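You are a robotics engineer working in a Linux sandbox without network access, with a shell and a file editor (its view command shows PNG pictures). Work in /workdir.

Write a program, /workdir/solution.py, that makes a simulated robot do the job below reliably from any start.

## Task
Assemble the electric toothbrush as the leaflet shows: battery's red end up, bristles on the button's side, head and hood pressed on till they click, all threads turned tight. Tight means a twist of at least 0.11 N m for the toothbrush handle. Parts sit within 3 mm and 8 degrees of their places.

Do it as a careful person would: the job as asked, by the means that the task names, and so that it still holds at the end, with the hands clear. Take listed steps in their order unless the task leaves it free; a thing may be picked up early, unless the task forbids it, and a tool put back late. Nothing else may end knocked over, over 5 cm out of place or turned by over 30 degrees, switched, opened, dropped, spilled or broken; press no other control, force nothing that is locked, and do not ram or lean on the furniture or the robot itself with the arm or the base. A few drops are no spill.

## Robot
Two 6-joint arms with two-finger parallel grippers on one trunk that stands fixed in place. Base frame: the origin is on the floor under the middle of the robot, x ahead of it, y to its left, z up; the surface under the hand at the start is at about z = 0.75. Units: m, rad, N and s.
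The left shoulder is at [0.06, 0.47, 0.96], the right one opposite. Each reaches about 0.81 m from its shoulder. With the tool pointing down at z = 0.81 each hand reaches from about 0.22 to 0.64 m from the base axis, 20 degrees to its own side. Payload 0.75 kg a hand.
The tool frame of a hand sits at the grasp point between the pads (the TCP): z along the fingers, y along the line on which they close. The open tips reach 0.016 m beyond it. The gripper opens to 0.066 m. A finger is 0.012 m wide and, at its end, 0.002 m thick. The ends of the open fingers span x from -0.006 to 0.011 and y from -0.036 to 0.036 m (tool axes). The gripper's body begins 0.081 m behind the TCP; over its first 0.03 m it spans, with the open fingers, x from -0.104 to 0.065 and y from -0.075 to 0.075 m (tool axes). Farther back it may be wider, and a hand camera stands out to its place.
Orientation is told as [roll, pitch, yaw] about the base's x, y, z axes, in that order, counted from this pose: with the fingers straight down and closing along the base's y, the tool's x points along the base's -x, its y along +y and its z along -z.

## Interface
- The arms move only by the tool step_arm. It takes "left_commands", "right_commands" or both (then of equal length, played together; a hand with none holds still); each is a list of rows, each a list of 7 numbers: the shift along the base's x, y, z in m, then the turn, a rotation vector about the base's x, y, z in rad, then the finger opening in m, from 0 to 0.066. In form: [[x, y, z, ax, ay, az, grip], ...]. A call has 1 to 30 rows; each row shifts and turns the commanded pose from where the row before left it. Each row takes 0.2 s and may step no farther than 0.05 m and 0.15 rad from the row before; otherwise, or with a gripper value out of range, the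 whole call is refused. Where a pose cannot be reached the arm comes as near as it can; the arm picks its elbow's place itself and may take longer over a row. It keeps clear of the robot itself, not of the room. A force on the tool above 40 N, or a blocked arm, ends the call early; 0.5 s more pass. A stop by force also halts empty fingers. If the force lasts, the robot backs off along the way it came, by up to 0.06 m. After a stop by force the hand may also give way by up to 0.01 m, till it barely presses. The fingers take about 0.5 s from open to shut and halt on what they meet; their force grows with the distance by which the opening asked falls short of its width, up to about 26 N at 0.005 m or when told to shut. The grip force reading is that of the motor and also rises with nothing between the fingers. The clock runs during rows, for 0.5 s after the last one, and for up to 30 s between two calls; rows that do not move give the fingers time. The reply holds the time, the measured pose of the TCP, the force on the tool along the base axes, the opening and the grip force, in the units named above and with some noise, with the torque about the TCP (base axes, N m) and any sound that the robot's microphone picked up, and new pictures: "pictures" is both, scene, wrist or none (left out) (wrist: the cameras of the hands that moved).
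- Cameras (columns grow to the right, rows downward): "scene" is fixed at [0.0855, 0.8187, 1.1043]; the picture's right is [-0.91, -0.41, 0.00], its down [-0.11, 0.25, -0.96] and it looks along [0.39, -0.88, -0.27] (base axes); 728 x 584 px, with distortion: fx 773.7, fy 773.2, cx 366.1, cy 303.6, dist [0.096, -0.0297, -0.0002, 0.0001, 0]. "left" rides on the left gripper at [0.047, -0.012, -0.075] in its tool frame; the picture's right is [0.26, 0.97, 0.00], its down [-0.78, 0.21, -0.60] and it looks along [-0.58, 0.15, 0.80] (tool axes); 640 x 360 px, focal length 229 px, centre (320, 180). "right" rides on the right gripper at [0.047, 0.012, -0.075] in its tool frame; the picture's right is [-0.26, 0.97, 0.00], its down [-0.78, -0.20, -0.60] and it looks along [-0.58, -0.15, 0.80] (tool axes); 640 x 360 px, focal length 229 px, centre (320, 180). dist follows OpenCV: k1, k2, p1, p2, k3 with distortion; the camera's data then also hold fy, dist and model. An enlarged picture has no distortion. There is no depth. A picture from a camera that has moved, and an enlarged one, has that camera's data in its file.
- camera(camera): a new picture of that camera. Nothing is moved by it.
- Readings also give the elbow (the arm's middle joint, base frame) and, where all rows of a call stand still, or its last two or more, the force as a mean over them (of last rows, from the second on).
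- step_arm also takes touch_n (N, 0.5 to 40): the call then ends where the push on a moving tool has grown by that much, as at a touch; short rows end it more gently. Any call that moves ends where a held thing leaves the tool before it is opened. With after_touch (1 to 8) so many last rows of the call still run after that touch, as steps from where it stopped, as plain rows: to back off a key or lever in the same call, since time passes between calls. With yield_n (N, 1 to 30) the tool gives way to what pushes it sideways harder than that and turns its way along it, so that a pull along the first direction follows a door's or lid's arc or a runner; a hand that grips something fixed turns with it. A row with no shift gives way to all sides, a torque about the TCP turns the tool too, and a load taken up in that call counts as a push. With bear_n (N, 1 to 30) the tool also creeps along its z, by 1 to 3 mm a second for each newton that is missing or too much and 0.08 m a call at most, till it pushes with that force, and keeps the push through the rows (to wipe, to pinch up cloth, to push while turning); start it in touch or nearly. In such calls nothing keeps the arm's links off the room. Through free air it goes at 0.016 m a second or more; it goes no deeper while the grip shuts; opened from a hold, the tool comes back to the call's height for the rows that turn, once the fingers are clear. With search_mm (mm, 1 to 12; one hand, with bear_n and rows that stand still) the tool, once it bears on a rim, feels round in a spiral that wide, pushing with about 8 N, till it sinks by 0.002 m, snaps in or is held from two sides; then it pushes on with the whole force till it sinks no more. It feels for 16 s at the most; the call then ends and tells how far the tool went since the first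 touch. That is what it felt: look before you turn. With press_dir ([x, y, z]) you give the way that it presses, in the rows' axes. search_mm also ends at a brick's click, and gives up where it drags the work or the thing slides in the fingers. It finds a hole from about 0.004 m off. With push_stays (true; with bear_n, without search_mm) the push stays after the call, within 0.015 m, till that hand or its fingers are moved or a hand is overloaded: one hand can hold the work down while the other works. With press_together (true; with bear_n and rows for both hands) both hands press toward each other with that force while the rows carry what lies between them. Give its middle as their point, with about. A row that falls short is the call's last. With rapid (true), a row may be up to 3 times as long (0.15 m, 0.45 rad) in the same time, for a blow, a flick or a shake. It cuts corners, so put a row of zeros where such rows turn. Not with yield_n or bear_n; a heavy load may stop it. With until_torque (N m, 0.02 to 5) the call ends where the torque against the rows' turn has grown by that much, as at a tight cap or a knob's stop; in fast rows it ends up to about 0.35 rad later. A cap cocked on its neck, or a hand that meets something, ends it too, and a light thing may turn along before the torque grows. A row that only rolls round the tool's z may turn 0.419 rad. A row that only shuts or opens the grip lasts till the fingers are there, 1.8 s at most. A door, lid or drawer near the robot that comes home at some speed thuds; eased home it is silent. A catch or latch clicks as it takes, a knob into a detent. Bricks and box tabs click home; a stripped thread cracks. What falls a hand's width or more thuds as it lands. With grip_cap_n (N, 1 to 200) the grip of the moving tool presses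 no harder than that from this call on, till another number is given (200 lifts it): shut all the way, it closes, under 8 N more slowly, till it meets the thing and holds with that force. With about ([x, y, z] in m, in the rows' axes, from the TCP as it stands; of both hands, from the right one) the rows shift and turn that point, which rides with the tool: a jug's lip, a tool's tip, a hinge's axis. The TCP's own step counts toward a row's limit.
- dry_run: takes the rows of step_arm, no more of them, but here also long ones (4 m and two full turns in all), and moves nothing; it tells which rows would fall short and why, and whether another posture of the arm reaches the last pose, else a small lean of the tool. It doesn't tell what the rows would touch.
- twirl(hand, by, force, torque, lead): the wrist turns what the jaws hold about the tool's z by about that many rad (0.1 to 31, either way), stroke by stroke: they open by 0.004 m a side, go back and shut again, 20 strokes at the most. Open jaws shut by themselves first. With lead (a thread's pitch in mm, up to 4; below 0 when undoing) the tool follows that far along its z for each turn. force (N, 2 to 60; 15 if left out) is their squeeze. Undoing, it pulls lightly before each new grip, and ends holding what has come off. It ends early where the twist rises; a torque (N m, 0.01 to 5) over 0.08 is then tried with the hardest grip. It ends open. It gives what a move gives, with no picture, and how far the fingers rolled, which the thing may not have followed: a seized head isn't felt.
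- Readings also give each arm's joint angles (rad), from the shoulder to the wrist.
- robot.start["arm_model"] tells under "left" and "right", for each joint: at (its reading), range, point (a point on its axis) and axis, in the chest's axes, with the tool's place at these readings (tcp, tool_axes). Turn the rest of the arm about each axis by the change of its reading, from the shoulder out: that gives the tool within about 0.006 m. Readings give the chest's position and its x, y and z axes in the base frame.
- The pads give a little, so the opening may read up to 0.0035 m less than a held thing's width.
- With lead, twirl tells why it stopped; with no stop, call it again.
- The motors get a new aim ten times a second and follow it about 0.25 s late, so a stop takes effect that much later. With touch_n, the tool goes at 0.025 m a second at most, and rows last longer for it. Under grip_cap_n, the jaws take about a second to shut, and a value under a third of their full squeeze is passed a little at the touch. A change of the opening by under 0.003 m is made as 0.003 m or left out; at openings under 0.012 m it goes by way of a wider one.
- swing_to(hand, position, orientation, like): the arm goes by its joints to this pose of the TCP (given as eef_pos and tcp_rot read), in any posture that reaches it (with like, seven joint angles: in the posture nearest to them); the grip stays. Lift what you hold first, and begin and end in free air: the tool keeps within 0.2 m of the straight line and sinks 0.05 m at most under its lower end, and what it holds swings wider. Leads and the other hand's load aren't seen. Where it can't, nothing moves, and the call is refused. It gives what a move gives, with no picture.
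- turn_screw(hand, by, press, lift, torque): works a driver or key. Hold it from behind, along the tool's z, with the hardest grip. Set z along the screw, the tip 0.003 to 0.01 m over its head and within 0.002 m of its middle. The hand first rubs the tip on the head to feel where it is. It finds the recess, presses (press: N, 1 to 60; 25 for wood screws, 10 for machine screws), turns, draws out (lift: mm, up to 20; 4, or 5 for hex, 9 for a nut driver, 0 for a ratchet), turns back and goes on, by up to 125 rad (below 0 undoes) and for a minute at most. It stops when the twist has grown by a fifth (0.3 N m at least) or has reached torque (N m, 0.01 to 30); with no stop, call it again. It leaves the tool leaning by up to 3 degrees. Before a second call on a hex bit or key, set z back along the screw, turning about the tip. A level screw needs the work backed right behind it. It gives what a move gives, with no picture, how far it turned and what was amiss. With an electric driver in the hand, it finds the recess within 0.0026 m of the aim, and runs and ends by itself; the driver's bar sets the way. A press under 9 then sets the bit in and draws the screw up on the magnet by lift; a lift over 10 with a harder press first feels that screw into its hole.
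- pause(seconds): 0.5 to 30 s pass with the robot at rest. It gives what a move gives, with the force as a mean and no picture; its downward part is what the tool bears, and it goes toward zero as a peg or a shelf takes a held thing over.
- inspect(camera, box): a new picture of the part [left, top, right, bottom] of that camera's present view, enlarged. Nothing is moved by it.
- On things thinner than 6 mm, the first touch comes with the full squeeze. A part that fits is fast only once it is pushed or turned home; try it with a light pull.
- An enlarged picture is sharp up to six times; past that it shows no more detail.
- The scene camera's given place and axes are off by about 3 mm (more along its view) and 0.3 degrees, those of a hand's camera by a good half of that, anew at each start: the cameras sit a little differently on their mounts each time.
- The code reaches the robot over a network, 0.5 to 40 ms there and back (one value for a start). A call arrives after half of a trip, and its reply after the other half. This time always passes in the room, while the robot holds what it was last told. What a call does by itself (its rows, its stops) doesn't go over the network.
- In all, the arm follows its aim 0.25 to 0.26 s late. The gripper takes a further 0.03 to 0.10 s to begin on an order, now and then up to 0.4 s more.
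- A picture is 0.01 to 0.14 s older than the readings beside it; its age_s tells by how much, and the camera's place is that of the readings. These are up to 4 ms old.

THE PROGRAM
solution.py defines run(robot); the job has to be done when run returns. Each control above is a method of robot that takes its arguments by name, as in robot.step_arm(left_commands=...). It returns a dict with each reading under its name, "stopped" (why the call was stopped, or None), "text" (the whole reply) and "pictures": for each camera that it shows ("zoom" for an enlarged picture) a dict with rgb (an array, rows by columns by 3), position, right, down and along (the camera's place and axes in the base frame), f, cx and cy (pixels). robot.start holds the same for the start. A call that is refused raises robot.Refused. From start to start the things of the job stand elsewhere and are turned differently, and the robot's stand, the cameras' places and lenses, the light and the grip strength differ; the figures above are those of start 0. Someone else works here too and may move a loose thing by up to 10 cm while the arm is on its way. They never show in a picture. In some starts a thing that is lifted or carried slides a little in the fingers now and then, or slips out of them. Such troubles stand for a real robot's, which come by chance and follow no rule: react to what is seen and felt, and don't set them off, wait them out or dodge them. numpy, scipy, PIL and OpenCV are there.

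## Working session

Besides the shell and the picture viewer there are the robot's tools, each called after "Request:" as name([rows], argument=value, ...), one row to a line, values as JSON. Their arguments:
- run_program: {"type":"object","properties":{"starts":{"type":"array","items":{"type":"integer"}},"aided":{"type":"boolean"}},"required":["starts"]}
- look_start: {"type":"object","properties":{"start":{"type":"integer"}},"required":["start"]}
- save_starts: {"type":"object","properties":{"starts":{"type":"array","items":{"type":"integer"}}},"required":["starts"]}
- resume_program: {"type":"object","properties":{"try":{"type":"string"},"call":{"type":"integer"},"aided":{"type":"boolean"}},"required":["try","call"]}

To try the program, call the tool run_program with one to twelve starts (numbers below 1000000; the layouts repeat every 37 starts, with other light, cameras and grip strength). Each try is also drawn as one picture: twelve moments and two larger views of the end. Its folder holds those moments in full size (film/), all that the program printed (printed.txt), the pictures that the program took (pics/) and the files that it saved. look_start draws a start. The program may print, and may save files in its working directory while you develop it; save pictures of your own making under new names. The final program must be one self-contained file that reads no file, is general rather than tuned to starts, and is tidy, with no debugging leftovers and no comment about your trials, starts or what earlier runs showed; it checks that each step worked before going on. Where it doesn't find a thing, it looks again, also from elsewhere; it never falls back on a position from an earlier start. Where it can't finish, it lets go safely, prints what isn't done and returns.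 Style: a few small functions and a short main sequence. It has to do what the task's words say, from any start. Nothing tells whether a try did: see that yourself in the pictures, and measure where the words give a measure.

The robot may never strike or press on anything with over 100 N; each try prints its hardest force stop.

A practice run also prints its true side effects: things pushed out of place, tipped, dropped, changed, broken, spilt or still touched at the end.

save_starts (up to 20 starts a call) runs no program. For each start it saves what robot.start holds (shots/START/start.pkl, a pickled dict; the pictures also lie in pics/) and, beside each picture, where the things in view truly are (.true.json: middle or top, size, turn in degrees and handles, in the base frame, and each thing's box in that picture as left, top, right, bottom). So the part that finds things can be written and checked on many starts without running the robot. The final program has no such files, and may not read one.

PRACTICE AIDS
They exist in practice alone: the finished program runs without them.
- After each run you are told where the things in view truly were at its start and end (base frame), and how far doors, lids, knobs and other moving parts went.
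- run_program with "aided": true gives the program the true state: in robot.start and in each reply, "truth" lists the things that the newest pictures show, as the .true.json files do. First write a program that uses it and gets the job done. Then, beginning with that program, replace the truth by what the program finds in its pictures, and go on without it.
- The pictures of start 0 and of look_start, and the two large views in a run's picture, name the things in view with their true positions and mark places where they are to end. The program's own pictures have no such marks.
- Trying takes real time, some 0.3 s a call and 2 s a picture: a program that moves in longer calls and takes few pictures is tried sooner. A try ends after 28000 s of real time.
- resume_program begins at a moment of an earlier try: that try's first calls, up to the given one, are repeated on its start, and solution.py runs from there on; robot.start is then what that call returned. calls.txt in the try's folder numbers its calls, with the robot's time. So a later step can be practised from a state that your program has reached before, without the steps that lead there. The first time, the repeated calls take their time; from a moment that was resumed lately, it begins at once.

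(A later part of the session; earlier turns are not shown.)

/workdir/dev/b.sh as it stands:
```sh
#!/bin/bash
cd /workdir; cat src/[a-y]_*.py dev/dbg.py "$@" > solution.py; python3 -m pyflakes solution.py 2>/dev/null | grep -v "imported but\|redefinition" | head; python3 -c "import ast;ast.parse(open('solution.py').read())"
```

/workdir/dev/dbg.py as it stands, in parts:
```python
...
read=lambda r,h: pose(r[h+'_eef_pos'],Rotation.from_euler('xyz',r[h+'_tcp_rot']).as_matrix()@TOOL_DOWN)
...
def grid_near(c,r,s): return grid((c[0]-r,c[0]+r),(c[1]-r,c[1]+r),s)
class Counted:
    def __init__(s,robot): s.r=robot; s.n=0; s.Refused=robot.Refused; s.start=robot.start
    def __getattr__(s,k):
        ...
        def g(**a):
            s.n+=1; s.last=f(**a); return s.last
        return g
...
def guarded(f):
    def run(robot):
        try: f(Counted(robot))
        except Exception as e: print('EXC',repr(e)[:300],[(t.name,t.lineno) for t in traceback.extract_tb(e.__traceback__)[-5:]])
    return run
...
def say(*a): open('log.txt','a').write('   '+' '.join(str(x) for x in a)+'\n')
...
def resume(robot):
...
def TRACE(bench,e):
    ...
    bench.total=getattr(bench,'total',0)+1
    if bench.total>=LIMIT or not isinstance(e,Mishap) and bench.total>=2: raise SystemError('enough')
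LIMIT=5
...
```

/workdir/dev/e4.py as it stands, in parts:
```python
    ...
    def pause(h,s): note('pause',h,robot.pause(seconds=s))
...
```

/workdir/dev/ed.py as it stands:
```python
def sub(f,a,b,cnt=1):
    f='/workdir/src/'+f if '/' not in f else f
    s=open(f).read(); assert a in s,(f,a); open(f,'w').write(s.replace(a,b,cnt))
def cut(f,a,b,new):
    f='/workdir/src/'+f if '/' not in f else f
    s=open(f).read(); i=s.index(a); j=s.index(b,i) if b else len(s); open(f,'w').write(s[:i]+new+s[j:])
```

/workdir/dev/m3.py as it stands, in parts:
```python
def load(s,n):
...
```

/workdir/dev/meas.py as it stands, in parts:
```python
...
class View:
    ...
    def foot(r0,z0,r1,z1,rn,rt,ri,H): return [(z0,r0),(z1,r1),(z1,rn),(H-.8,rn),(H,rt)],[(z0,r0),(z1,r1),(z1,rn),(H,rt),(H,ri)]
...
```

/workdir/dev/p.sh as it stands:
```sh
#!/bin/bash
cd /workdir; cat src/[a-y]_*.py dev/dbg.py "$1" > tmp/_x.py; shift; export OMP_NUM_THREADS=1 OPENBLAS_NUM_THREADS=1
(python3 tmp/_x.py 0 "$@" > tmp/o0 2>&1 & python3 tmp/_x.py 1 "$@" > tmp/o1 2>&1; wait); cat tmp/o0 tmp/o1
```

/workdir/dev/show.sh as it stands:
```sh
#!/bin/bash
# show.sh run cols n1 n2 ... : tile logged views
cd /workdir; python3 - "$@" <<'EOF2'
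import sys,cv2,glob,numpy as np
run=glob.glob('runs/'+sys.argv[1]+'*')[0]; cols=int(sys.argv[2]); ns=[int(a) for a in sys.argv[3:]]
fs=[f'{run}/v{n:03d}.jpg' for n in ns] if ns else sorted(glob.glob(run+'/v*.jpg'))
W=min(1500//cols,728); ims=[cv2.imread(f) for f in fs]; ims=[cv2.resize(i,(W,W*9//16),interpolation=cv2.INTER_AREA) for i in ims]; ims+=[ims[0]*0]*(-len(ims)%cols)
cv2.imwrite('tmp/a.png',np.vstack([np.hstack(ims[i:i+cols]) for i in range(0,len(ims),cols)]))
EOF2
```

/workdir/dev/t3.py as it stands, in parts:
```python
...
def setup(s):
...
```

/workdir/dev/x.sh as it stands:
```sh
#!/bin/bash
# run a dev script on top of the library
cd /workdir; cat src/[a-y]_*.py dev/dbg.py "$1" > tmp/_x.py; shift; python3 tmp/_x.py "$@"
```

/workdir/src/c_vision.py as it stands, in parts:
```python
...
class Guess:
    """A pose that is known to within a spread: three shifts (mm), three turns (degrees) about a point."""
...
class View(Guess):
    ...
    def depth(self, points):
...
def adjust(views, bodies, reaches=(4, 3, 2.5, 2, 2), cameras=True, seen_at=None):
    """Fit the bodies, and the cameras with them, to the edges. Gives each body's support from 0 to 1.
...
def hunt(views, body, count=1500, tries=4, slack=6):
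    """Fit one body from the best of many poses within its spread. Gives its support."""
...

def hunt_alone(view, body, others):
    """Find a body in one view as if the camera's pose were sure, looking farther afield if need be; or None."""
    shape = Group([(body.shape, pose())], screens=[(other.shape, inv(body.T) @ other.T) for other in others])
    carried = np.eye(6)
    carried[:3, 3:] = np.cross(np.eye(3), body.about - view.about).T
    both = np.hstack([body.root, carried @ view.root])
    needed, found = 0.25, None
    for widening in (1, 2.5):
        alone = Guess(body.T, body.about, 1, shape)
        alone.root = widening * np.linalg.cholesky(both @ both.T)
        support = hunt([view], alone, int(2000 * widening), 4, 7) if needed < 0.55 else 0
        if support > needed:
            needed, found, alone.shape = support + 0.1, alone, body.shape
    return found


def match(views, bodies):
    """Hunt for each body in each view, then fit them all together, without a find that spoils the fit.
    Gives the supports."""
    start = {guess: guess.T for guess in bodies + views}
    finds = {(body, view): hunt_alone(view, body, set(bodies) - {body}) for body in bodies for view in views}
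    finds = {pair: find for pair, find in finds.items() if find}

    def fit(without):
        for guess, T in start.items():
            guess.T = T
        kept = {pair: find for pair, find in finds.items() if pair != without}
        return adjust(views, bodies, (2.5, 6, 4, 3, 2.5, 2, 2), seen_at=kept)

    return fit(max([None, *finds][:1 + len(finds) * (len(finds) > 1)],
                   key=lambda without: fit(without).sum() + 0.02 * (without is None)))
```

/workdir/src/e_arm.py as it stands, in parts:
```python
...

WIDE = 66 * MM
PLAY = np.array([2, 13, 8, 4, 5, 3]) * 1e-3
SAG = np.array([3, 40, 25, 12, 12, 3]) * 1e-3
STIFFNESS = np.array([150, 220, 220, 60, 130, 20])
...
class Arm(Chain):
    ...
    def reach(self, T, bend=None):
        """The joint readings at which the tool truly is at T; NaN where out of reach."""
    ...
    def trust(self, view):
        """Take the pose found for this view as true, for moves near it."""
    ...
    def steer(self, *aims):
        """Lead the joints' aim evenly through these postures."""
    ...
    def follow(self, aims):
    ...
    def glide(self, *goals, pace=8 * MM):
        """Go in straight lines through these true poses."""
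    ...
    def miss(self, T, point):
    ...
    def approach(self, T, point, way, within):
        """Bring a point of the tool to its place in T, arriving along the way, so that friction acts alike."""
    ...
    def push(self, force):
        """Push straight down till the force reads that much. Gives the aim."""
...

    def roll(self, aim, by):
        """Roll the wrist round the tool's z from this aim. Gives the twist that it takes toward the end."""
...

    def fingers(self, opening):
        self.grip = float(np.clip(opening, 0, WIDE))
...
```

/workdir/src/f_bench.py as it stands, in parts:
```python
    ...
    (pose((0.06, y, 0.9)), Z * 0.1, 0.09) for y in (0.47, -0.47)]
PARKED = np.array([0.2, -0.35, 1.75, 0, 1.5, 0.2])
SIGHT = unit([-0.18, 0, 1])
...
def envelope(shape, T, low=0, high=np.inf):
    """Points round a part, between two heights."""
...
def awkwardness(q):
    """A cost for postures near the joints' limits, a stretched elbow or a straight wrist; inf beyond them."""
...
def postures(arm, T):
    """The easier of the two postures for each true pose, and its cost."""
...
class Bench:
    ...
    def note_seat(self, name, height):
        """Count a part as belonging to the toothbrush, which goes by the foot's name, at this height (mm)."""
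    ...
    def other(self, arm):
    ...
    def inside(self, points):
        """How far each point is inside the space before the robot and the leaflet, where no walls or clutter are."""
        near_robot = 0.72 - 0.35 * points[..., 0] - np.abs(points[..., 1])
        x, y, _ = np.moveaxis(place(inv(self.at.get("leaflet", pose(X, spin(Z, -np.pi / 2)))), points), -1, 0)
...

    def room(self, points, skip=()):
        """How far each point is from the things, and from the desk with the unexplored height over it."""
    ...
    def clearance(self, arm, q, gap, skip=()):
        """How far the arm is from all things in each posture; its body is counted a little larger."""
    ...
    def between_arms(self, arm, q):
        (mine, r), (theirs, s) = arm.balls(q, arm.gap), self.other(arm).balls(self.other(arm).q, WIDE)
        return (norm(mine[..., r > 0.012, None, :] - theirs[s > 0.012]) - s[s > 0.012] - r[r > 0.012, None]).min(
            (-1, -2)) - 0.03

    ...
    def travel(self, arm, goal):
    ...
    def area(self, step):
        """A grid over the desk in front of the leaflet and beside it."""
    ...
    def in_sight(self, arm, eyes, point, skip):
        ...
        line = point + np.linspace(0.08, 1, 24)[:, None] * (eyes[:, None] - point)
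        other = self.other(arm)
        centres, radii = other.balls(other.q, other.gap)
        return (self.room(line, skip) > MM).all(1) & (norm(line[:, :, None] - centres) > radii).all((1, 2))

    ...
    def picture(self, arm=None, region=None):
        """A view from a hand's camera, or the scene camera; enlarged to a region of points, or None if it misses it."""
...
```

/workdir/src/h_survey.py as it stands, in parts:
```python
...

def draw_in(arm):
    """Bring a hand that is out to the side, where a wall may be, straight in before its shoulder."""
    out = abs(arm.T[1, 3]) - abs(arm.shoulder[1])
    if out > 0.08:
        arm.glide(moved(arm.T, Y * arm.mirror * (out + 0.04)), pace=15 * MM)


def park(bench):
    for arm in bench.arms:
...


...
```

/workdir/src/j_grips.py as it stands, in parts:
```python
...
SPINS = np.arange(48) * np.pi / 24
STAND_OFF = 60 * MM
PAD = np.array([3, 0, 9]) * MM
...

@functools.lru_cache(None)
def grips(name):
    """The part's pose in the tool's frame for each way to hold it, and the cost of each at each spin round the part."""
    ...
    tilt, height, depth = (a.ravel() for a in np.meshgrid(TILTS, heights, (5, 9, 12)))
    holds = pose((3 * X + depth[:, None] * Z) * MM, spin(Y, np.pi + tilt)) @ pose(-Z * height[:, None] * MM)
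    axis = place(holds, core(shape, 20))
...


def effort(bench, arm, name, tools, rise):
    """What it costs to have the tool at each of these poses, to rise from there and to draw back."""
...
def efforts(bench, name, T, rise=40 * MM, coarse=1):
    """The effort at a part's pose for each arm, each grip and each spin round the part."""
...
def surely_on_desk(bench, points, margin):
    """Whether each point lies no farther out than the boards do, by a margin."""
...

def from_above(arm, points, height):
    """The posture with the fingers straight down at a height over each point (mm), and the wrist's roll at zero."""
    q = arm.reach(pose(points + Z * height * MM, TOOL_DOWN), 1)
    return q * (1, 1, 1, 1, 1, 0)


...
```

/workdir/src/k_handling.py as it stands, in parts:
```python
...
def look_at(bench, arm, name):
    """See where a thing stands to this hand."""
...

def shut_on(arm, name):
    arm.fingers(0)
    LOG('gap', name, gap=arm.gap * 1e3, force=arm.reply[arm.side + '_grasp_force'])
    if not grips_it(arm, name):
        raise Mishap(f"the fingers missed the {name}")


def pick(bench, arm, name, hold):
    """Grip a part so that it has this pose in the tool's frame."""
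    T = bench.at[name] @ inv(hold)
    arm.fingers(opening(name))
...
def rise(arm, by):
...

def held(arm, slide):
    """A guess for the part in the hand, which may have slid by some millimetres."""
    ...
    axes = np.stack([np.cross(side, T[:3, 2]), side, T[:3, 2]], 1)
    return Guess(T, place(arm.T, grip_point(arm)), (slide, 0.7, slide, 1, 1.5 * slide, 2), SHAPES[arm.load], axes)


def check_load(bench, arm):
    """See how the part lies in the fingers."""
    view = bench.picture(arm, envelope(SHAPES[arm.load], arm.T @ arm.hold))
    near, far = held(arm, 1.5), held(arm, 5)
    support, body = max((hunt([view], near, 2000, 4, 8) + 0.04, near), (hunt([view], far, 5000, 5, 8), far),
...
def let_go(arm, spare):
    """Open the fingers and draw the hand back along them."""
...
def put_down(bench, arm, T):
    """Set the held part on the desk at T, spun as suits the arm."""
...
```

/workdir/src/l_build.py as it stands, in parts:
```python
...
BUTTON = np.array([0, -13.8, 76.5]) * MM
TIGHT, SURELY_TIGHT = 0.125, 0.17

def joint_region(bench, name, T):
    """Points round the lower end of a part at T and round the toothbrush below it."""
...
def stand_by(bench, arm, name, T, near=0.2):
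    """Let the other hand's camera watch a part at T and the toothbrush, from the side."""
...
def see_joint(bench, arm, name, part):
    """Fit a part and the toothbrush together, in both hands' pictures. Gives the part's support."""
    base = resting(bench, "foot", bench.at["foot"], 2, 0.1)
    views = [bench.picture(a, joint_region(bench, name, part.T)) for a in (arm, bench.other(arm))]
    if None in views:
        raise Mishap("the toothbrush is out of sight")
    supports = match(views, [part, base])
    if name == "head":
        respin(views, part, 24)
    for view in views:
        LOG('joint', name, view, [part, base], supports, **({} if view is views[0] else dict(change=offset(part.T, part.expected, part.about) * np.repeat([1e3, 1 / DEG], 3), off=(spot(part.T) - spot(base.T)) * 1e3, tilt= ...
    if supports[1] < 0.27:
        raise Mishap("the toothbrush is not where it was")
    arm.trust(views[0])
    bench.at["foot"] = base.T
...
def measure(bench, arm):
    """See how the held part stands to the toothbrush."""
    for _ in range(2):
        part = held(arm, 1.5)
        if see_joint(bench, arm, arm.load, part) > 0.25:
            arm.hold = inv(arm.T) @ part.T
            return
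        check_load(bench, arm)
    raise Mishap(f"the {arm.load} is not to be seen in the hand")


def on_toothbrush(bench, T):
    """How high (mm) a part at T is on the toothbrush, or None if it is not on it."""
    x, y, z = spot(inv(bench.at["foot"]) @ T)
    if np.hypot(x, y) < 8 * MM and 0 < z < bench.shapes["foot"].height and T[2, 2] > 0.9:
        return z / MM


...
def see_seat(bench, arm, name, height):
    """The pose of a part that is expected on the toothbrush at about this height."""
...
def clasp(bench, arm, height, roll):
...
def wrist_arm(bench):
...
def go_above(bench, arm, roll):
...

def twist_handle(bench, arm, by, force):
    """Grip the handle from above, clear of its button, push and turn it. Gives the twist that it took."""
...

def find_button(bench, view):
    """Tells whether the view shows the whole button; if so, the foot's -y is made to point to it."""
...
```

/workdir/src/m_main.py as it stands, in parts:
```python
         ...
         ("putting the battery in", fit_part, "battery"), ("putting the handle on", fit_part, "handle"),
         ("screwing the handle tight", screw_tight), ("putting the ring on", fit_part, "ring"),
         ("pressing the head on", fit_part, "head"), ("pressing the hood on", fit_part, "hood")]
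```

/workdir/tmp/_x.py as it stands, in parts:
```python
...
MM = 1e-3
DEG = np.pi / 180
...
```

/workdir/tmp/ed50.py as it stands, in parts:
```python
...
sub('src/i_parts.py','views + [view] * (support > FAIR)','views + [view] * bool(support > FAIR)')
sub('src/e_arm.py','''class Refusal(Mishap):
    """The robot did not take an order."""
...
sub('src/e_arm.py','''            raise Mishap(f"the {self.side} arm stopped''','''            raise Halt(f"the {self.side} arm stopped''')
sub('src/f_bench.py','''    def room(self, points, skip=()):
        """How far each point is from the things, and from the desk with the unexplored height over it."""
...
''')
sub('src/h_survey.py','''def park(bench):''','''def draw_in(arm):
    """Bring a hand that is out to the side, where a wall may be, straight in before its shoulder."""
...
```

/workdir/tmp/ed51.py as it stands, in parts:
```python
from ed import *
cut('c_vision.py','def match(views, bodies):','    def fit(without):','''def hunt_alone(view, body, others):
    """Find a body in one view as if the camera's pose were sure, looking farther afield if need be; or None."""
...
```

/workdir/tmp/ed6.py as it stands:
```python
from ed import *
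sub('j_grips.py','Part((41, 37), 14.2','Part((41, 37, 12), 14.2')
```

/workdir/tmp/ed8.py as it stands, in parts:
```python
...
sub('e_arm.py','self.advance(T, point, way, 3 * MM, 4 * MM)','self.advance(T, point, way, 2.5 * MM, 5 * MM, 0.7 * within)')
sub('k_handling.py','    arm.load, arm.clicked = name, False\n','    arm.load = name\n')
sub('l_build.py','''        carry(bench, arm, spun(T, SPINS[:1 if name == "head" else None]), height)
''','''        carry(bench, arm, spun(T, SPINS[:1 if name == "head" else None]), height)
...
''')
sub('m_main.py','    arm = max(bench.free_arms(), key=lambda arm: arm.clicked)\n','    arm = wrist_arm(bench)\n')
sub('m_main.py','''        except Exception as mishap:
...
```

```bash
cd /workdir && cat > tmp/ed52.py <<'EOF'
from ed import *
cut('c_vision.py','def hunt_alone(',None,'''def hunt_alone(view, body, others):
    """Finds of a body in one view as if the camera's pose were sure, from farther afield if need be; the best first."""
    shape = Group([(body.shape, pose())], screens=[(other.shape, inv(body.T) @ other.T) for other in others])
    carried = np.eye(6)
    carried[:3, 3:] = np.cross(np.eye(3), body.about - view.about).T
    both = np.hstack([body.root, carried @ view.root])
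    needed, finds = 0.25, []
    for widening in (1, 2.5):
        alone = Guess(body.T, body.about, 1, shape)
        alone.root = widening * np.linalg.cholesky(both @ both.T)
        support = hunt([view], alone, int(2000 * widening), 4, 7) if needed < 0.55 else 0
        if support > needed:
            needed, finds, alone.shape = support + 0.1, [alone] + finds, body.shape
    return finds


def match(views, bodies):
    """Hunt for each body in each view, then fit them all together from the finds that suit each other best.
    Gives the supports."""
    start = {guess: guess.T for guess in bodies + views}
    options = {(body, view): hunt_alone(view, body, set(bodies) - {body}) + [None] for body in bodies for view in views}

    def fit(finds):
        for guess, T in start.items():
            guess.T = T
        return adjust(views, bodies, (2.5, 6, 4, 3, 2.5, 2, 2), seen_at=finds)

    chosen = {pair: finds[0] for pair, finds in options.items()}
    best = fit(chosen).sum()
    for pair, finds in options.items():
        for trial in ({**chosen, pair: find} for find in finds[1:]):
            score = fit(trial).sum()
            if score > best + 0.02:
                chosen, best = trial, score
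    return fit(chosen)
''')
sub('l_build.py','''    base = resting(bench, "foot", bench.at["foot"], 2, 0.1)
    views = [bench.picture(a, joint_region(bench, name, part.T)) for a in (arm, bench.other(arm))]
    if None in views:
        raise Mishap("the toothbrush is out of sight")
    supports = match(views, [part, base])
    if name == "head":
        respin(views, part, 24)
    for view in views:
''','''    for _ in range(2):
        part.T, base = part.expected, resting(bench, "foot", bench.at["foot"], 2, 0.1)
        views = [bench.picture(a, joint_region(bench, name, part.T)) for a in (arm, bench.other(arm))]
        if None in views:
            raise Mishap("the toothbrush is out of sight")
        supports = match(views, [part, base])
        if supports[1] > 0.27 and views[0].support > 0.25:
            break
        LOG('misfit', name, views[0], [part, base], [*supports, views[0].support])
    else:
        raise Mishap("the toothbrush is not where it was")
    if name == "head":
        respin(views, part, 24)
    for view in views:
''')
sub('l_build.py','''    if supports[1] < 0.27:
        raise Mishap("the toothbrush is not where it was")
''','')
# fence, tuck
sub('f_bench.py','near_robot = 0.72 - 0.35 * points[..., 0] - np.abs(points[..., 1])','near_robot = np.maximum(0.53 - np.abs(points[..., 1]), 0.17 - points[..., 0])')
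sub('f_bench.py','PARKED = np.array([0.2, -0.35, 1.75, 0, 1.5, 0.2])','PARKED = np.array([0.3, -0.35, 1.75, 0, 1.5, 0.3])')
cut('h_survey.py','def draw_in(','def park(','''def draw_in(arm):
    """Bring in a hand that is out to the side, among walls and curtains: back, then round close to the shoulder."""
    if arm.q[0] < -0.3:
        arm.glide(moved(arm.T, -X * 0.08), pace=10 * MM)
        arm.steer(*(np.array([waist, -0.53, 2.1, 0, 1.57, 1.57]) for waist in (arm.q[0], 0.5)))


''')
# tightening
sub('j_grips.py','''@functools.lru_cache(None)
def grips''','''def holding(tilts, heights, depth):
    """A part's poses in the tool's frame when it is held at these tilts and heights (mm), so deep in the fingers."""
    return pose((3 * X + np.c_[depth] * Z) * MM, spin(Y, np.pi + tilts)) @ pose(-Z * np.c_[heights] * MM)


@functools.lru_cache(None)
def grips''')
sub('j_grips.py','holds = pose((3 * X + depth[:, None] * Z) * MM, spin(Y, np.pi + tilt)) @ pose(-Z * height[:, None] * MM)','holds = holding(tilt, height, depth)')
sub('j_grips.py','''def from_above(arm, points, height):
    """The posture with the fingers straight down at a height over each point (mm), and the wrist's roll at zero."""
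    q = arm.reach(pose(points + Z * height * MM, TOOL_DOWN), 1)
    return q * (1, 1, 1, 1, 1, 0)
''','''def from_above(arm, points, height, roll=0):
    """The posture with the fingers straight down at a height over each point (mm), and the wrist at this roll."""
    q = arm.reach(pose(points + Z * height * MM, TOOL_DOWN), 1)
    q[..., 5] = arm.mirror * roll
    return q
''')
sub('k_handling.py','''def held(arm, slide):''','''def held(bench, arm, slide):''')
sub('k_handling.py','''1.5 * slide, 2), SHAPES[arm.load], axes)''','''1.5 * slide, 2), bench.shapes[arm.load], axes)''')
sub('k_handling.py','''envelope(SHAPES[arm.load], arm.T @ arm.hold))
    near, far = held(arm, 1.5), held(arm, 5)''','''envelope(bench.shapes[arm.load], arm.T @ arm.hold))
    near, far = held(bench, arm, 1.5), held(bench, arm, 5)''')
sub('l_build.py','part = held(arm, 1.5)','part = held(bench, arm, 1.5)')
sub('k_handling.py','''    shut_on(arm, name)
    H = inv(arm.T) @ bench.at.pop(name)
    arm.hold = pose(spot(H) * (1, 0, 1), arc(H[:3, 2], H[:3, 2] * (1, 0, 1)) @ H[:3, :3])
    arm.load = name
''','''    shut_on(arm, name)
    take_over(bench, arm, name)


def take_over(bench, arm, name):
    """Count a thing as held, midway between the fingers."""
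    H = inv(arm.T) @ bench.at.pop(name)
    arm.hold = pose(spot(H) * (1, 0, 1), arc(H[:3, 2], H[:3, 2] * (1, 0, 1)) @ H[:3, :3])
    arm.load = name
''')
cut('l_build.py','def twist_handle(','def find_button(','''def grip_handle(bench, arm):
    """Grip the handle from above, clear of its button."""
    T = clasp(bench, arm, bench.built["handle"] + 80, arm.mirror * arm.q[5])
    arm.approach(T, PAD * Z, -Z, 1.5 * MM)
    LOG('clasp', '', miss=arm.miss(T, PAD * Z) * 1e3, tilt=arm.T[:2, 2] / DEG)
    shut_on(arm, "handle")
    if arm.gap < 21.5 * MM:
        raise Mishap("the handle is gripped amiss")


def twist_handle(bench, arm, by, force):
    """Grip the handle, push it down with this force and turn it."""
    grip_handle(bench, arm)
    arm.steer(arm.push(force) + ROLL * arm.mirror * by)
    LOG('twisted', '', F=arm.reply[arm.side + '_force'], z=(arm.T[2, 3] - DESK) * 1e3)
    let_go(arm, 16)


def see_handle(bench, arm):
    """Note how high the handle sits on the foot. Gives how far (mm) it has yet to go down."""
    height = bench.built.pop("handle")
    bench.note_seat("foot", 0)
    try:
        height = max(on_toothbrush(bench, see_seat(bench, arm, "handle", height)), SCREWED_HOME)
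    finally:
        bench.note_seat("handle", height)
    return height - SCREWED_HOME


def screw_down(bench):
    """Screw the handle down, pushing so that the desk holds the foot."""
    arm, force, left = wrist_arm(bench), 20, np.inf
    go_above(bench, arm, -2.6)
    stand_by(bench, arm, "handle", bench.at["foot"] @ lift(60), near=0.28)
    for _ in range(7):
        before, left = left, see_handle(bench, arm)
        if left < 0.5 or before < 1.5 and left < 1.2:
            return bench.note_seat("handle", SCREWED_HOME)
        force = min(force + 5 * (before - left < 1), 30)
        twist_handle(bench, arm, min(2 * np.pi * left / PITCH + 1.2, 5.2), force)
        go_above(bench, arm, -2.6 if left > 1.5 else -1)
    raise Mishap("the handle does not screw down")


def side_grips(bench, arm, poses):
    """The tool's poses for a level grip on the foot at each of its poses, and their efforts."""
    tools = spun(poses[..., None, None, :, :], SPINS[::2]) @ inv(holding(np.array([90, -90]) * DEG, 12, 6))[:, None]
    tools = tools.reshape(*poses.shape[:-2], -1, 4, 4)
    return tools, effort(bench, arm, "foot", tools, 0)


def meeting_posture(bench, arm):
    """A posture that holds the toothbrush up, over the desk, where the other hand can get at its foot."""
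    here, points = spot(bench.at["foot"]), bench.area(0.05)
    points = np.vstack([here, points[surely_on_desk(bench, points, 0)]])
    points = np.vstack([points + Z * height * MM for height in (90, 125)])
    q = from_above(arm, points, SCREWED_HOME + 80, -1)
    cost = awkwardness(q) + side_grips(bench, bench.other(arm), pose(points))[1].min(1) + 5 * norm(points - here)
    cost[~(bench.clearance(arm, q, WIDE, ["foot"]) > 0.02) | (bench.room(points, ["foot"]) < 0.04)] = np.inf
    LOG('meet', '', cost=cost.min(), at=points[cost.argmin()], here=here)
    if np.isinf(cost.min()):
        raise Mishap("there is no room to hold the toothbrush with both hands")
    return q[cost.argmin()]


def grip_foot(bench, arm):
    """Let the other hand grip the foot of the toothbrush that this arm holds up."""
    helper = bench.other(arm)
    tools, cost = side_grips(bench, helper, arm.T @ arm.hold)
    q = postures(helper, tools)[0]
    best = np.where(bench.between_arms(helper, q) > 0, cost, np.inf).argmin()
    hold = inv(tools[best]) @ arm.T @ arm.hold
    helper.fingers(52 * MM)
    bench.travel(helper, helper.reach(tools[best] @ lift(-STAND_OFF / MM), np.sign(q[best, 4])))
    body = held(bench, arm, 3)
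    view = bench.picture(helper, envelope(body.shape, body.T, high=70 * MM))
    support = 0 if view is None else match([view], [body])[0]
    LOG('foot', '', view, [body], support, change=offset(body.T, body.expected, body.about) * np.repeat([1e3, 1 / DEG], 3))
    if support < FAIR:
        raise Mishap("the toothbrush is not to be seen in the hand")
    helper.trust(view)
    arm.hold, T = inv(arm.T) @ body.T, body.T @ inv(hold)
    helper.approach(T, spot(hold, 12 * MM), T[:3, 2], 1.5 * MM)
    helper.fingers(0)
    LOG('footgrip', '', miss=helper.miss(T, spot(hold, 12 * MM)) * 1e3, gap=helper.gap * 1e3)
    if not 26 * MM < helper.gap < 36 * MM:
        raise Mishap("the fingers missed the foot")


def tighten(bench):
    """Lift the toothbrush, hold its foot with the other hand, turn the handle tight and stand it down again."""
    arm, site = wrist_arm(bench), bench.at["foot"]
    meeting = meeting_posture(bench, arm)
    go_above(bench, arm, -1)
    look_at(bench, arm, "foot")
    grip_handle(bench, arm)
    take_over(bench, arm, "foot")
    rise(arm, 40 * MM)
    bench.travel(arm, meeting)
    idle = arm.twist(0.3, 8)
    try:
        grip_foot(bench, arm)
        KEEP(bench, 'both')
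        wrench(arm, idle)
    finally:
        let_go(bench.other(arm), 22)
    put_down(bench, arm, site)


''')
sub('l_build.py','TIGHT, SURELY_TIGHT = 0.125, 0.17','SCREWED_HOME, PITCH, TIGHT = 24, 2.5, 0.2')
sub('l_build.py','''def tighten(bench):''','''def wrench(arm, idle):
    for _ in range(100):
        if arm.twist(0.02, 1) - idle > TIGHT:
            return


def tighten(bench):''')
cut('e_arm.py','    def roll(','    def fingers(','''    def twist(self, by, steps):
        """Roll the wrist round the tool's z in so many steps. Gives the mean twist that it takes."""
        twists = []
        for _ in range(steps):
            self.follow([spun(self.aim, by / steps)])
            twists.append(-np.sign(by) * (self.reply[self.side + "_moment"] @ self.reading[:3, 2]))
        LOG('roll', '', twists, q=self.q[5] * 100)
        return np.mean(twists)

''')
sub('e_arm.py','WIDE = 66 * MM\n','WIDE = 66 * MM\nROLL = np.eye(6)[5]\n')
sub('m_main.py','''("screwing the handle tight", screw_tight), ''','''("screwing the handle down", screw_down), ("tightening the handle", tighten),
         ''')
EOF
PYTHONPATH=dev python3 tmp/ed52.py; bash dev/p.sh dev/t16.py 049_start114 049_start117 049_start152 > tmp/o.txt; wc -l tmp/o.txt; grep "<<<" tmp/o.txt; cat dev/f2.py; grep "^   \[" runs/049_start113/log.txt | head -12
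```

```text
59 tmp/o.txt
049_start117 30 handle [0.32, 0.5] [0.59 0.67] views [0.09 0.65] [0.6  0.63] d=1.5 dv=10.1 1.6s <<<
049_start152 91 ring [0.42, 0.26] [0.59 0.5 ] views [0.29 0.34] [0.59 0.44] d=12.0 dv=11.3 1.9s <<<
049_start114 72 head [0.54, 0.62] [0.54 0.6 ] views [0.59 0.56] [0.58 0.56] d=0.4 dv=1.3 1.9s <<<
049_start152 45 handle [0.55, 0.67] [0.64 0.68] views [0.5  0.72] [0.62 0.7 ] d=0.2 dv=1.4 1.1s <<<
def main(robot):
    bench=resume(robot); bench.total=0; steps(bench,bench.step)
run=guarded(main)
   [s1 @62 t=89 500MB]
   [s2 @63 t=89 500MB]
   [battery_held @77 t=92 500MB]
   [battery_brought @82 t=92 500MB]
   [s3 @125 t=97 500MB]
   [handle_held @143 t=98 500MB]
   [handle_brought @152 t=100 500MB]
   [s4 @213 t=107 500MB]
   [m409 @409 t=118 500MB]
   [m899 @899 t=231 713MB]
   [m1432 @1432 t=306 753MB]
   [m1932 @1932 t=389 753MB]
```

```bash
cd /workdir && python3 - <<'EOF'
s=open('dev/dbg.py').read()
s=s.replace("s.n+=1; s.last=f(**a); return s.last","s.n+=1\n            if s.n>MAXCALLS: raise Stop('too many calls')\n            s.last=f(**a); return s.last")
s=s.replace("class Counted:","MAXCALLS=1000\nclass Stop(BaseException): pass\nclass Counted:")
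s=s.replace("except Exception as e: print('EXC'","except BaseException as e: print('EXC'")
s=s.replace("raise SystemError('enough')","raise Stop('enough')").replace("LIMIT=5","LIMIT=3")
open('dev/dbg.py','w').write(s)
EOF
cat > dev/e15.py <<'EOF'
def wrench(arm,idle):
    say('idle',idle); q0=arm.q[5]; L=[]
    for k in range(70):
        arm.follow([spun(arm.aim,0.02)]); t=-(arm.reply[arm.side+'_moment']@arm.reading[:3,2]); L.append(f'{abs(arm.q[5]-q0):.3f}:{t:.2f}')
        if arm.reply.get('heard'): L.append(str(arm.reply['heard'])); break
    print(' '.join(L))
    r=arm.robot.pause(seconds=1); print({k:v for k,v in r.items() if 'moment' in k or 'force' in k})
def main(robot):
    bench=resume(robot); bench.total=0; steps(bench,4,5)
run=guarded(main)
EOF
bash dev/b.sh dev/e15.py
```

```text
(no output)
```

Request:
resume_program(try="049_start113", call=213, aided=true)

```text
start 113: the program ran to its end; ended at 535 s after 215 calls; force stops 0; side effects: tb handle is still touched; picture: runs/050_start113/film.png
truly, at the start (base frame, m): toothbrush foot middle [0.48, 0.128, 0.768], turned -75.0 degrees; toothbrush battery middle [0.448, 0.239, 0.783], turned -152.0 degrees; colour ring middle [0.427, -0.014, 0.77], turned -74.0 degrees; toothbrush handle middle [0.538, 0.239, 0.763], turned -18.0 degrees; brush head middle [0.444, -0.072, 0.79], turned -74.0 degrees; toothbrush hood middle [0.434, -0.129, 0.77], turned 151.0 degrees; brush head board middle [0.444, -0.072, 0.762], turned -74.0 degrees; battery board middle [0.464, 0.293, 0.767], turned -95.0 degrees; toothbrush leaflet middle [0.656, 0.116, 0.883], turned -91.0 degrees; right desk drawer middle [0.49, 0.147, 0.649], slid to 0.0 (shut 0.0, open 0.35)
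truly, at the end (base frame, m): toothbrush foot middle [0.367, 0.386, 1.04], turned 128.0 degrees; colour ring middle [0.427, -0.014, 0.77], turned -74.0 degrees; toothbrush handle middle [0.35, 0.387, 1.098], turned -173.0 degrees; brush head middle [0.444, -0.072, 0.79], turned -74.0 degrees; toothbrush hood middle [0.434, -0.129, 0.77], turned 151.0 degrees; brush head board middle [0.444, -0.072, 0.762], turned -74.0 degrees; battery board middle [0.464, 0.293, 0.767], turned -95.0 degrees
truly, parts that move: right desk drawer slides from 0 (shut) to 350 (open) mm: 0 at the start, 0 to 0 on the way, 0 at the end; left desk drawer slides from 0 (shut) to 350 (open) mm: 0 at the start, 0 to 0 on the way, 0 at the end; hand soap pump slides from 0 (shut) to 13 (open) mm: -0 at the start, -0 to -0 on the way, -0 at the end
from 049_start113/keep_s4.pkl 0.04
4@213 5@293 Mishap: the right arm does not reach there
Mishap: the right arm does not reach there
EXC Stop('enough') [('run', 2243), ('main', 2322), ('steps', 2309), ('persevere', 2162), ('TRACE', 2301)]
```

```bash
cd /workdir; grep -vE "adv |^- find|landmark" runs/050_start113/log.txt | cut -c1-220 | head -40
```

```text
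   [s4 @213 t=1 102MB]
0 joint handle [0.6, 0.65]
1 joint handle [0.6, 0.65] change=[0.23,0.47,0.21,-0.15,0.12,-0.0] off=[0.0,0.1,29.2] tilt=[0.09,0.19] spin=-0.0
- clasp  miss=[-0.5,-1.3,0.2] tilt=[-0.1,0.2]
- gap handle gap=23.7 force=33.4
- twisted  F=[-2.2,1.7,16.8] z=104.8
2 joint handle [0.62, 0.63]
3 joint handle [0.62, 0.63] change=[-0.3,0.4,-2.2,-0.1,0.1,-0.0] off=[-0.0,0.1,27.0] tilt=[0.04,0.19] spin=-0.0
- clasp  miss=[-0.18,0.41,-0.56] tilt=[-0.25,-0.09]
- gap handle gap=23.4 force=32.6
- twisted  F=[-1.9,0.0,19.0] z=104.2
4 joint handle [0.61, 0.62]
5 joint handle [0.61, 0.62] change=[0.1,0.0,-2.1,0.0,0.1,-0.0] off=[-0.0,0.0,24.9] tilt=[0.08,0.07] spin=-0.0
- clasp  miss=[-0.16,0.21,-0.07] tilt=[-0.34,0.21]
- gap handle gap=23.7 force=33.1
- twisted  F=[-6.0,3.2,17.3] z=103.0
6 joint handle [0.61, 0.64]
7 joint handle [0.61, 0.64] change=[1.7,0.6,-0.7,0.0,0.1,-0.0] off=[-0.0,0.1,24.1] tilt=[0.04,0.11] spin=-0.0
   TRUTH screwing the handle down foot[485,129,768]y-157t0 battery[486,129,781]y128t0 ring[427,-14,770]y-74t0 handle[485,129,828]y-99t0 head[444,-72,790]y-74t0 hood[434,-129,770]y151t90
   [s5 @293 t=7 179MB]
- meet  cost=0.6 at=[0.41,0.13,0.84] here=[0.48,0.13,0.75]
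8 sight foot [0.63]
- clasp  miss=[-0.05,-0.31,-0.29] tilt=[-0.18,0.11]
- gap handle gap=23.4 force=32.4
- roll  [0.03, 0.03, 0.04, 0.03, 0.01, 0.02, 0.01, -0.03] q=70.3
   MISHAP @319 Mishap('the right arm does not reach there') tighten:1971 grip_foot:1937 travel:960
   TRUTH mishap foot[418,127,859]y-179t1 battery[418,127,873]y106t1 ring[427,-14,770]y-74t0 handle[417,128,920]y-121t1 head[444,-72,790]y-74t0 hood[434,-129,770]y151t90
   [m320 @320 t=7 179MB]
9 sight ring [0.69]
- respin  [0.65, 0.47] by=0.0
10 sight head [0.65]
11 sight hood [0.54]
12 ends hood [0.54, 0.49]
13 sight hood [0.59]
14 ends hood [0.57, 0.49]
15 load foot 0.6 change=[-0.9,1.2,-0.0,-0.3,0.5,-0.1]
- down foot miss=[-1.2,1.1,-0.6]
16 sight foot [0.6]
- meet  cost=0.48 at=[0.41,0.13,0.84] here=[0.4,0.13,0.75]
17 sight foot [0.66]
```

```bash
cd /workdir && cat > dev/t17.py <<'EOF'
class R: Refused=KeyError
def offline(path):
    d=pickle.load(open(path,'rb')); r=R(); r.start={}
    for a in d['arms']:
        s=a['side']; T=a['reading']; r.start.update({s+'_eef_pos':T[:3,3],s+'_tcp_rot':Rotation.from_matrix(T[:3,:3]@TOOL_DOWN).as_euler('xyz'),s+'_joint angles':np.insert(a['q'],2,0),s+'_finger_gap':a['gap']})
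    return restore(r,path)
b=offline('runs/050_start113/keep_m320.pkl'); arm=b.holder('foot'); h=b.other(arm)
tools,cost=side_grips(b,h,arm.T@arm.hold); q=postures(h,tools)[0]
print(arm.side,arm.q,spot(arm.T@arm.hold)); print(cost); print(b.between_arms(h,q))
k=cost.argmin(); (m,r),(t,s)=h.balls(q[k],h.gap),arm.balls(arm.q,WIDE)
D=norm(m[:,None]-t)-r[:,None]-s; D[r<.012]=9; D[:,s<.012]=9; i,j=np.unravel_index(D.argmin(),D.shape); print(i,j,r[i],s[j],D.min(),len(r))
EOF
bash dev/x.sh dev/t17.py
```

```text
left [0.738 0.496 1.239 0.07  1.401 0.703] [0.415 0.131 0.84 ]
[  inf   inf   inf   inf   inf 0.622 0.082   inf   inf   inf   inf   inf   inf   inf   inf   inf   inf   inf   inf   inf   inf   inf   inf   inf   inf   inf   inf   inf   inf   inf   inf   inf   inf
   inf   inf   inf   inf   inf   inf   inf   inf   inf   inf   inf   inf   inf   inf   inf]
[   nan    nan  0.011  0.012  0.007 -0.001 -0.006 -0.006 -0.006    nan    nan    nan    nan    nan    nan    nan    nan    nan    nan    nan    nan    nan    nan    nan    nan    nan    nan    nan
    nan    nan    nan    nan    nan    nan    nan    nan    nan    nan  0.042  0.033  0.026  0.022  0.02   0.02   0.02     nan    nan    nan]
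42 25 0.038 0.014 0.023769945409341152 51
```

```bash
cd /workdir && cat > tmp/ed53.py <<'EOF'
from ed import *
sub('f_bench.py','''        (mine, r), (theirs, s) = arm.balls(q, arm.gap), self.other(arm).balls(self.other(arm).q, WIDE)
''','''        other = self.other(arm)
        (mine, r), (theirs, s) = arm.balls(q, arm.gap), other.balls(other.q, other.gap)
''')
sub('l_build.py','''    cost = awkwardness(q) + side_grips(bench, bench.other(arm), pose(points))[1].min(1) + 5 * norm(points - here)
''','''    easiest = np.sort(np.minimum(side_grips(bench, bench.other(arm), pose(points))[1], 5))[:, :4]
    cost = awkwardness(q) + easiest.mean(1) + 5 * norm(points - here)
''')
sub('l_build.py','''    best = np.where(bench.between_arms(helper, q) > 0, cost, np.inf).argmin()
''','''    cost[~(bench.between_arms(helper, q) > 0)] = np.inf
    best = cost.argmin()
    if np.isinf(cost[best]):
        raise Mishap("the other hand cannot get at the foot")
''')
sub('l_build.py','''    if np.isinf(cost.min()):
        raise Mishap("there is no room to hold the toothbrush with both hands")
''','''    if not cost.min() < 6:
        raise Mishap("there is no room to hold the toothbrush with both hands")
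''')
EOF
PYTHONPATH=dev python3 tmp/ed53.py; cat > dev/t18.py <<'EOF'
exec(open('dev/t3.py').read().split("if __name__")[0])
for s in list(range(37))[int(sys.argv[1])::2]:
    b,th=setup(s); site=choose_site(b)
    if site is not None: b.at['foot']=site
    b.at.pop('battery',0); b.at.pop('handle',0); b.note_seat('handle',24); arm=wrist_arm(b); h=b.other(arm); t0=time.time()
    try: q=meeting_posture(b,arm)
    except Mishap as e: print(s,e); continue
    here=b.at.pop('foot'); arm.q=q; arm.gap=.0235; T=pose(spot(arm.model(q))-Z*.104)
    tools,cost=side_grips(b,h,T); qq=postures(h,tools)[0]; ba=b.between_arms(h,qq); ok=np.isfinite(cost)&(ba>0)
    print(s,arm.side,spot(here)[:2],spot(T),np.isfinite(cost).sum(),ok.sum(),np.sort(cost[ok])[:3],f'{time.time()-t0:.1f}')
EOF
bash dev/p.sh dev/t18.py
```

```text
0 left [0.464 0.158] [0.425 0.15  0.875] 3 3 [0.004 0.28  0.386] 0.2
2 left [0.48  0.128] [0.466 0.129 0.875] 4 4 [0.032 0.141 0.497] 0.2
4 left [0.5   0.147] [0.425 0.15  0.875] 4 4 [0.004 0.269 0.386] 0.2
6 left [0.416 0.066] [0.365 0.133 0.875] 4 4 [0.13  0.352 0.66 ] 0.2
8 left [0.389 0.067] [0.408 0.155 0.875] 3 3 [0.001 0.304 0.875] 0.2
10 right [ 0.423 -0.07 ] [ 0.443 -0.09   0.84 ] 4 4 [0.017 0.312 0.502] 0.2
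12 left [0.415 0.03 ] [0.425 0.1   0.875] 4 4 [0.007 0.28  0.29 ] 0.2
14 left [0.405 0.171] [0.375 0.05  0.875] 5 5 [0.04  0.202 0.682] 0.2
16 left [0.44  0.052] [0.469 0.113 0.875] 5 5 [0.029 0.109 0.417] 0.1
18 left [0.425 0.08 ] [0.425 0.1   0.875] 4 4 [0.007 0.28  0.29 ] 0.2
20 right [ 0.375 -0.03 ] [ 0.425 -0.1    0.875] 4 4 [0.007 0.28  0.29 ] 0.3
22 left [0.492 0.171] [0.463 0.16  0.875] 2 2 [0.216 0.311] 0.1
24 left [0.363 0.049] [0.369 0.079 0.875] 4 4 [0.143 0.177 0.656] 0.2
26 left [0.441 0.052] [0.42  0.087 0.875] 5 5 [0.007 0.275 0.569] 0.2
28 left [0.387 0.071] [0.419 0.121 0.875] 4 4 [0.016 0.263 0.705] 0.2
30 left [0.394 0.165] [0.362 0.024 0.875] 4 4 [0.203 0.584 0.675] 0.1
32 left [0.369 0.092] [0.425 0.15  0.875] 4 4 [0.011 0.344 0.386] 0.2
34 left [0.312 0.136] [0.422 0.106 0.875] 4 4 [0.045 0.278 0.437] 0.2
36 left [0.382 0.207] [0.371 0.071 0.875] 4 4 [0.094 0.177 0.646] 0.1
1 left [0.377 0.065] [0.425 0.1   0.875] 4 4 [0.012 0.29  0.298] 0.3
3 left [0.426 0.099] [0.374 0.185 0.875] 3 3 [0.089 0.14  0.723] 0.1
5 right [ 0.369 -0.04 ] [ 0.369 -0.04   0.875] 4 4 [0.146 0.2   0.674] 0.1
7 left [0.443 0.164] [0.443 0.164 0.875] 2 2 [0.127 0.287] 0.1
9 left [0.368 0.104] [0.366 0.139 0.875] 3 3 [0.262 0.413 0.629] 0.2
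11 left [0.549 0.203] [0.457 0.119 0.875] 3 3 [0.018 0.133 0.389] 0.1
13 left [0.377 0.05 ] [0.419 0.108 0.875] 4 4 [0.003 0.32  0.719] 0.2
15 left [0.435 0.048] [0.469 0.132 0.875] 4 4 [0.047 0.149 0.437] 0.1
17 right [ 0.316 -0.012] [ 0.375 -0.05   0.875] 3 3 [0.038 0.202 0.687] 0.2
19 left [0.336 0.129] [ 0.314 -0.001  0.875] 4 4 [0.154 0.565 1.151] 0.2
21 left [0.396 0.036] [0.364 0.14  0.875] 4 4 [0.126 0.427 0.668] 0.2
23 left [0.384 0.02 ] [0.384 0.02  0.875] 4 4 [0.013 0.255 0.818] 0.2
25 left [0.421 0.148] [0.375 0.05  0.875] 3 3 [0.038 0.209 0.872] 0.2
27 left [0.395 0.02 ] [0.425 0.1   0.875] 4 4 [0.007 0.28  0.29 ] 0.2
29 left [0.372 0.017] [0.411 0.098 0.875] 3 3 [0.003 0.251 1.407] 0.2
31 left [0.408 0.124] [0.425 0.15  0.875] 4 4 [0.024 0.294 0.386] 0.2
33 left [0.312 0.141] [0.422 0.149 0.875] 4 4 [0.102 0.264 0.511] 0.2
35 left [0.333 0.102] [0.375 0.15  0.875] 3 3 [0.047 0.207 0.654] 0.2
```

```bash
cd /workdir && sed -i 's/steps(bench,4,5)/steps(bench,5,5)/' dev/e15.py && bash dev/b.sh dev/e15.py; sed -n '291,294p' runs/050_start113/calls.txt; tail -1 runs/050_start113/calls.txt
```

```text
291 349.6 s inspect
292 349.7 s inspect
293 350.7 s camera
294 351.6 s step_arm
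428 534.5 s camera
```

Request:
resume_program(try="050_start113", call=293, aided=true)

```text
start 113: the program ran to its end; ended at 462 s after 133 calls; force stops 0; side effects: none; picture: runs/051_start113/film.png
truly, at the start (base frame, m): toothbrush foot middle [0.48, 0.128, 0.768], turned -75.0 degrees; toothbrush battery middle [0.448, 0.239, 0.783], turned -152.0 degrees; colour ring middle [0.427, -0.014, 0.77], turned -74.0 degrees; toothbrush handle middle [0.538, 0.239, 0.763], turned -18.0 degrees; brush head middle [0.444, -0.072, 0.79], turned -74.0 degrees; toothbrush hood middle [0.434, -0.129, 0.77], turned 151.0 degrees; brush head board middle [0.444, -0.072, 0.762], turned -74.0 degrees; battery board middle [0.464, 0.293, 0.767], turned -95.0 degrees; toothbrush leaflet middle [0.656, 0.116, 0.883], turned -91.0 degrees; right desk drawer middle [0.49, 0.147, 0.649], slid to 0.0 (shut 0.0, open 0.35)
truly, at the end (base frame, m): toothbrush foot middle [0.482, 0.128, 0.768], turned -139.0 degrees; colour ring middle [0.427, -0.014, 0.77], turned -74.0 degrees; toothbrush handle middle [0.482, 0.128, 0.828], turned -98.0 degrees; brush head middle [0.444, -0.072, 0.79], turned -74.0 degrees; toothbrush hood middle [0.434, -0.129, 0.77], turned 151.0 degrees; brush head board middle [0.444, -0.072, 0.762], turned -74.0 degrees; toothbrush leaflet middle [0.656, 0.116, 0.883], turned -91.0 degrees; right desk drawer middle [0.49, 0.147, 0.649], slid to 0.0 (shut 0.0, open 0.35); battery board middle [0.464, 0.293, 0.767], turned -95.0 degrees
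truly, parts that move: right desk drawer slides from 0 (shut) to 350 (open) mm: 0 at the start, 0 to 0 on the way, 0 at the end
from 050_start113/keep_s5.pkl 0.063
5@293 0.002:0.11 0.019:0.16 0.039:0.16 0.061:0.17 0.077:0.15 0.098:0.17 0.119:0.22 0.138:0.19 0.155:0.22 0.171:0.20 0.194:0.21 0.211:0.21 0.234:0.19 0.250:0.26 0.274:0.21 0.292:0.19 0.297:0.40 0.302:0.48 0.320:0.53 0.335:0.58 0.365:0.55 0.384:0.49 0.407:0.49 0.426:0.44 0.452:0.43 0.473:0.39 0.498:0.36 0.517:0.37 0.534:0.38 0.560:0.33 0.585:0.31 0.601:0.30 0.620:0.34 0.641:0.33 0.658:0.41 0.670:0.41 0.690:0.45 0.703:0.52 0.723:0.55 0.731:0.64 0.763:0.50 0.786:0.51 0.805:0.51 0.829:0.45 0.850:0.45 0.873:0.40 0.899:0.39 0.916:0.36 0.937:0.34 0.960:0.30 0.984:0.28 1.002:0.30 1.016:0.33 1.037:0.35 1.053:0.42 1.068:0.46 1.087:0.48 1.101:0.50 1.119:0.55 1.131:0.63 1.163:0.52 1.189:0.51 1.203:0.50 1.224:0.47 1.255:0.46 1.264:0.45 1.286:0.44 1.318:0.35 1.339:0.37 1.363:0.28
{'left_force': [0.9, -1.5, -3.0], 'left_mean force': [1.66, -1.92, -2.51], 'left_moment': [-0.1, 0.01, 0.35], 'left_grasp_force': 33.2, 'right_force': [-0.6, 0.2, 1.5], 'right_mean force': [-0.53, 0.68, 1.53], 'right_moment': [-0.2, 0.08, -0.3], 'right_grasp_force': 32.9}
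DONE
EXC Mishap('the right arm has no clear way') [('main', 2327), ('steps', 2318), ('clear_hands', 2176), ('park', 1263), ('travel', 967)]
```

```bash
cd /workdir && grep -vE "^- find|landmark" runs/051_start113/log.txt | cut -c1-220 | head -40; python3 - <<'EOF'
s=open('dev/t17.py').read().split("b=offline")[0]
open('dev/off.py','w').write(s)
EOF
cat > dev/t17.py <<'EOF'
exec(open('dev/off.py').read())
b=offline('runs/051_start113/keep_end.pkl'); l,r=b.arms; print(l.q,r.q,spot(r.T),r.T[:3,2])
l.q=PARKED
print(b.leeway(r,np.array([r.q,PARKED])),b.between_arms(r,PARKED))
q=np.linspace(r.q,PARKED,25); print(b.leeway(r,q)*1e3); print(r.model(q)[:,:3,3])
c,rad=r.balls(r.q,r.gap); m=b.room(c)-rad; print(m.argmin(),c[m.argmin()],rad[m.argmin()])
steps_=np.array([Z*u for u in(.03,.06,.1,.15,.22)]); w=r.reach(moved(r.T,steps_),np.sign(r.q[4])); print(w,awkwardness(w))
EOF
bash dev/x.sh dev/t17.py;  bash dev/show.sh 051_start113 2
```

```text
   [s5 @293 t=1 104MB]
- meet  cost=1.1 at=[0.46,0.13,0.88] here=[0.48,0.13,0.75]
0 sight foot [0.63]
   adv 8.1/0.5 5.0/0.3 2.1/0.9 -0.8/0.8
   adv 3.4/1.7 1.1/0.9 0.3/0.6
- clasp  miss=[0.43,-0.41,-0.32] tilt=[-0.46,0.49]
- gap handle gap=23.4 force=33.1
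- roll  [0.03, 0.01, 0.04, 0.04, 0.04, 0.01, 0.01, 0.01] q=70.0
1 foot  0.58 change=[-0.9,-0.4,-0.2,-1.5,0.5,0.1]
   adv 10.4/1.7 6.7/0.5 3.6/0.4 0.3/0.5
   adv 5.9/0.7 3.2/0.7 0.1/0.6
- footgrip  miss=[-0.03,-0.49,0.81] gap=32.4
   [both @327 t=2 171MB]
   idle 0.023471658538634272
2 load foot 0.61 change=[-0.8,1.8,-1.1,-0.8,-2.4,-0.1]
   adv 8.7/0.8 4.3/0.7 2.7/0.4 0.6/0.3
   adv 4.9/0.7 2.8/0.5 0.4/0.7
   adv 5.8/0.4 4.2/0.2 2.5/0.5 2.4/0.3 2.3/0.4 2.3/0.8 2.4/0.7
- down foot miss=[-0.71,0.21,0.58]
3 sight foot [0.62]
   TRUTH tightening the handle foot[482,128,768]y-139t0 ring[427,-14,770]y-74t0 handle[482,128,828]y-98t0 head[444,-72,790]y-74t0 hood[434,-129,770]y151t90
   [end @424 t=5 190MB]
[ 0.651  0.771  0.85   0.07   1.548 -0.033] [ 0.967  0.799  1.635  0.044 -0.848  0.021] [0.429 0.071 0.89 ] [ 0.567  0.823 -0.033]
[0.039 0.019] 0.5774383135809148
[ 39.156  48.353  45.899  47.952  55.485  67.42   81.996  97.913 114.582 103.407  91.957  80.758  69.873  59.36   49.276  39.675  30.607  22.119  14.256  22.45   26.037  18.615  11.894  16.867
  19.248]
[[ 0.429  0.07   0.891]
 [ 0.444  0.061  0.901]
 [ 0.458  0.049  0.911]
 [ 0.47   0.037  0.921]
 [ 0.481  0.022  0.931]
 [ 0.491  0.007  0.941]
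 [ 0.499 -0.01   0.951]
 [ 0.505 -0.028  0.961]
 [ 0.51  -0.047  0.971]
 [ 0.513 -0.067  0.981]
 [ 0.515 -0.088  0.991]
 [ 0.514 -0.11   1.001]
 [ 0.512 -0.132  1.011]
 [ 0.507 -0.154  1.02 ]
 [ 0.501 -0.177  1.03 ]
 [ 0.493 -0.199  1.04 ]
 [ 0.483 -0.222  1.049]
 [ 0.472 -0.245  1.058]
 [ 0.458 -0.267  1.067]
 [ 0.443 -0.288  1.076]
 [ 0.426 -0.309  1.085]
 [ 0.407 -0.33   1.094]
 [ 0.387 -0.349  1.102]
 [ 0.365 -0.367  1.111]
 [ 0.342 -0.384  1.119]]
33 [ 0.426 -0.038  0.882] 0.024
[[ 0.967  0.727  1.651  0.045 -0.79   0.021]
 [ 0.967  0.659  1.657  0.046 -0.727  0.019]
 [ 0.967  0.574  1.649  0.049 -0.635  0.015]
 [ 0.967  0.483  1.615  0.055 -0.509  0.008]
 [ 0.967  0.387  1.52   0.075 -0.317 -0.013]] [0.001 0.001 0.034 0.292 1.175]
```

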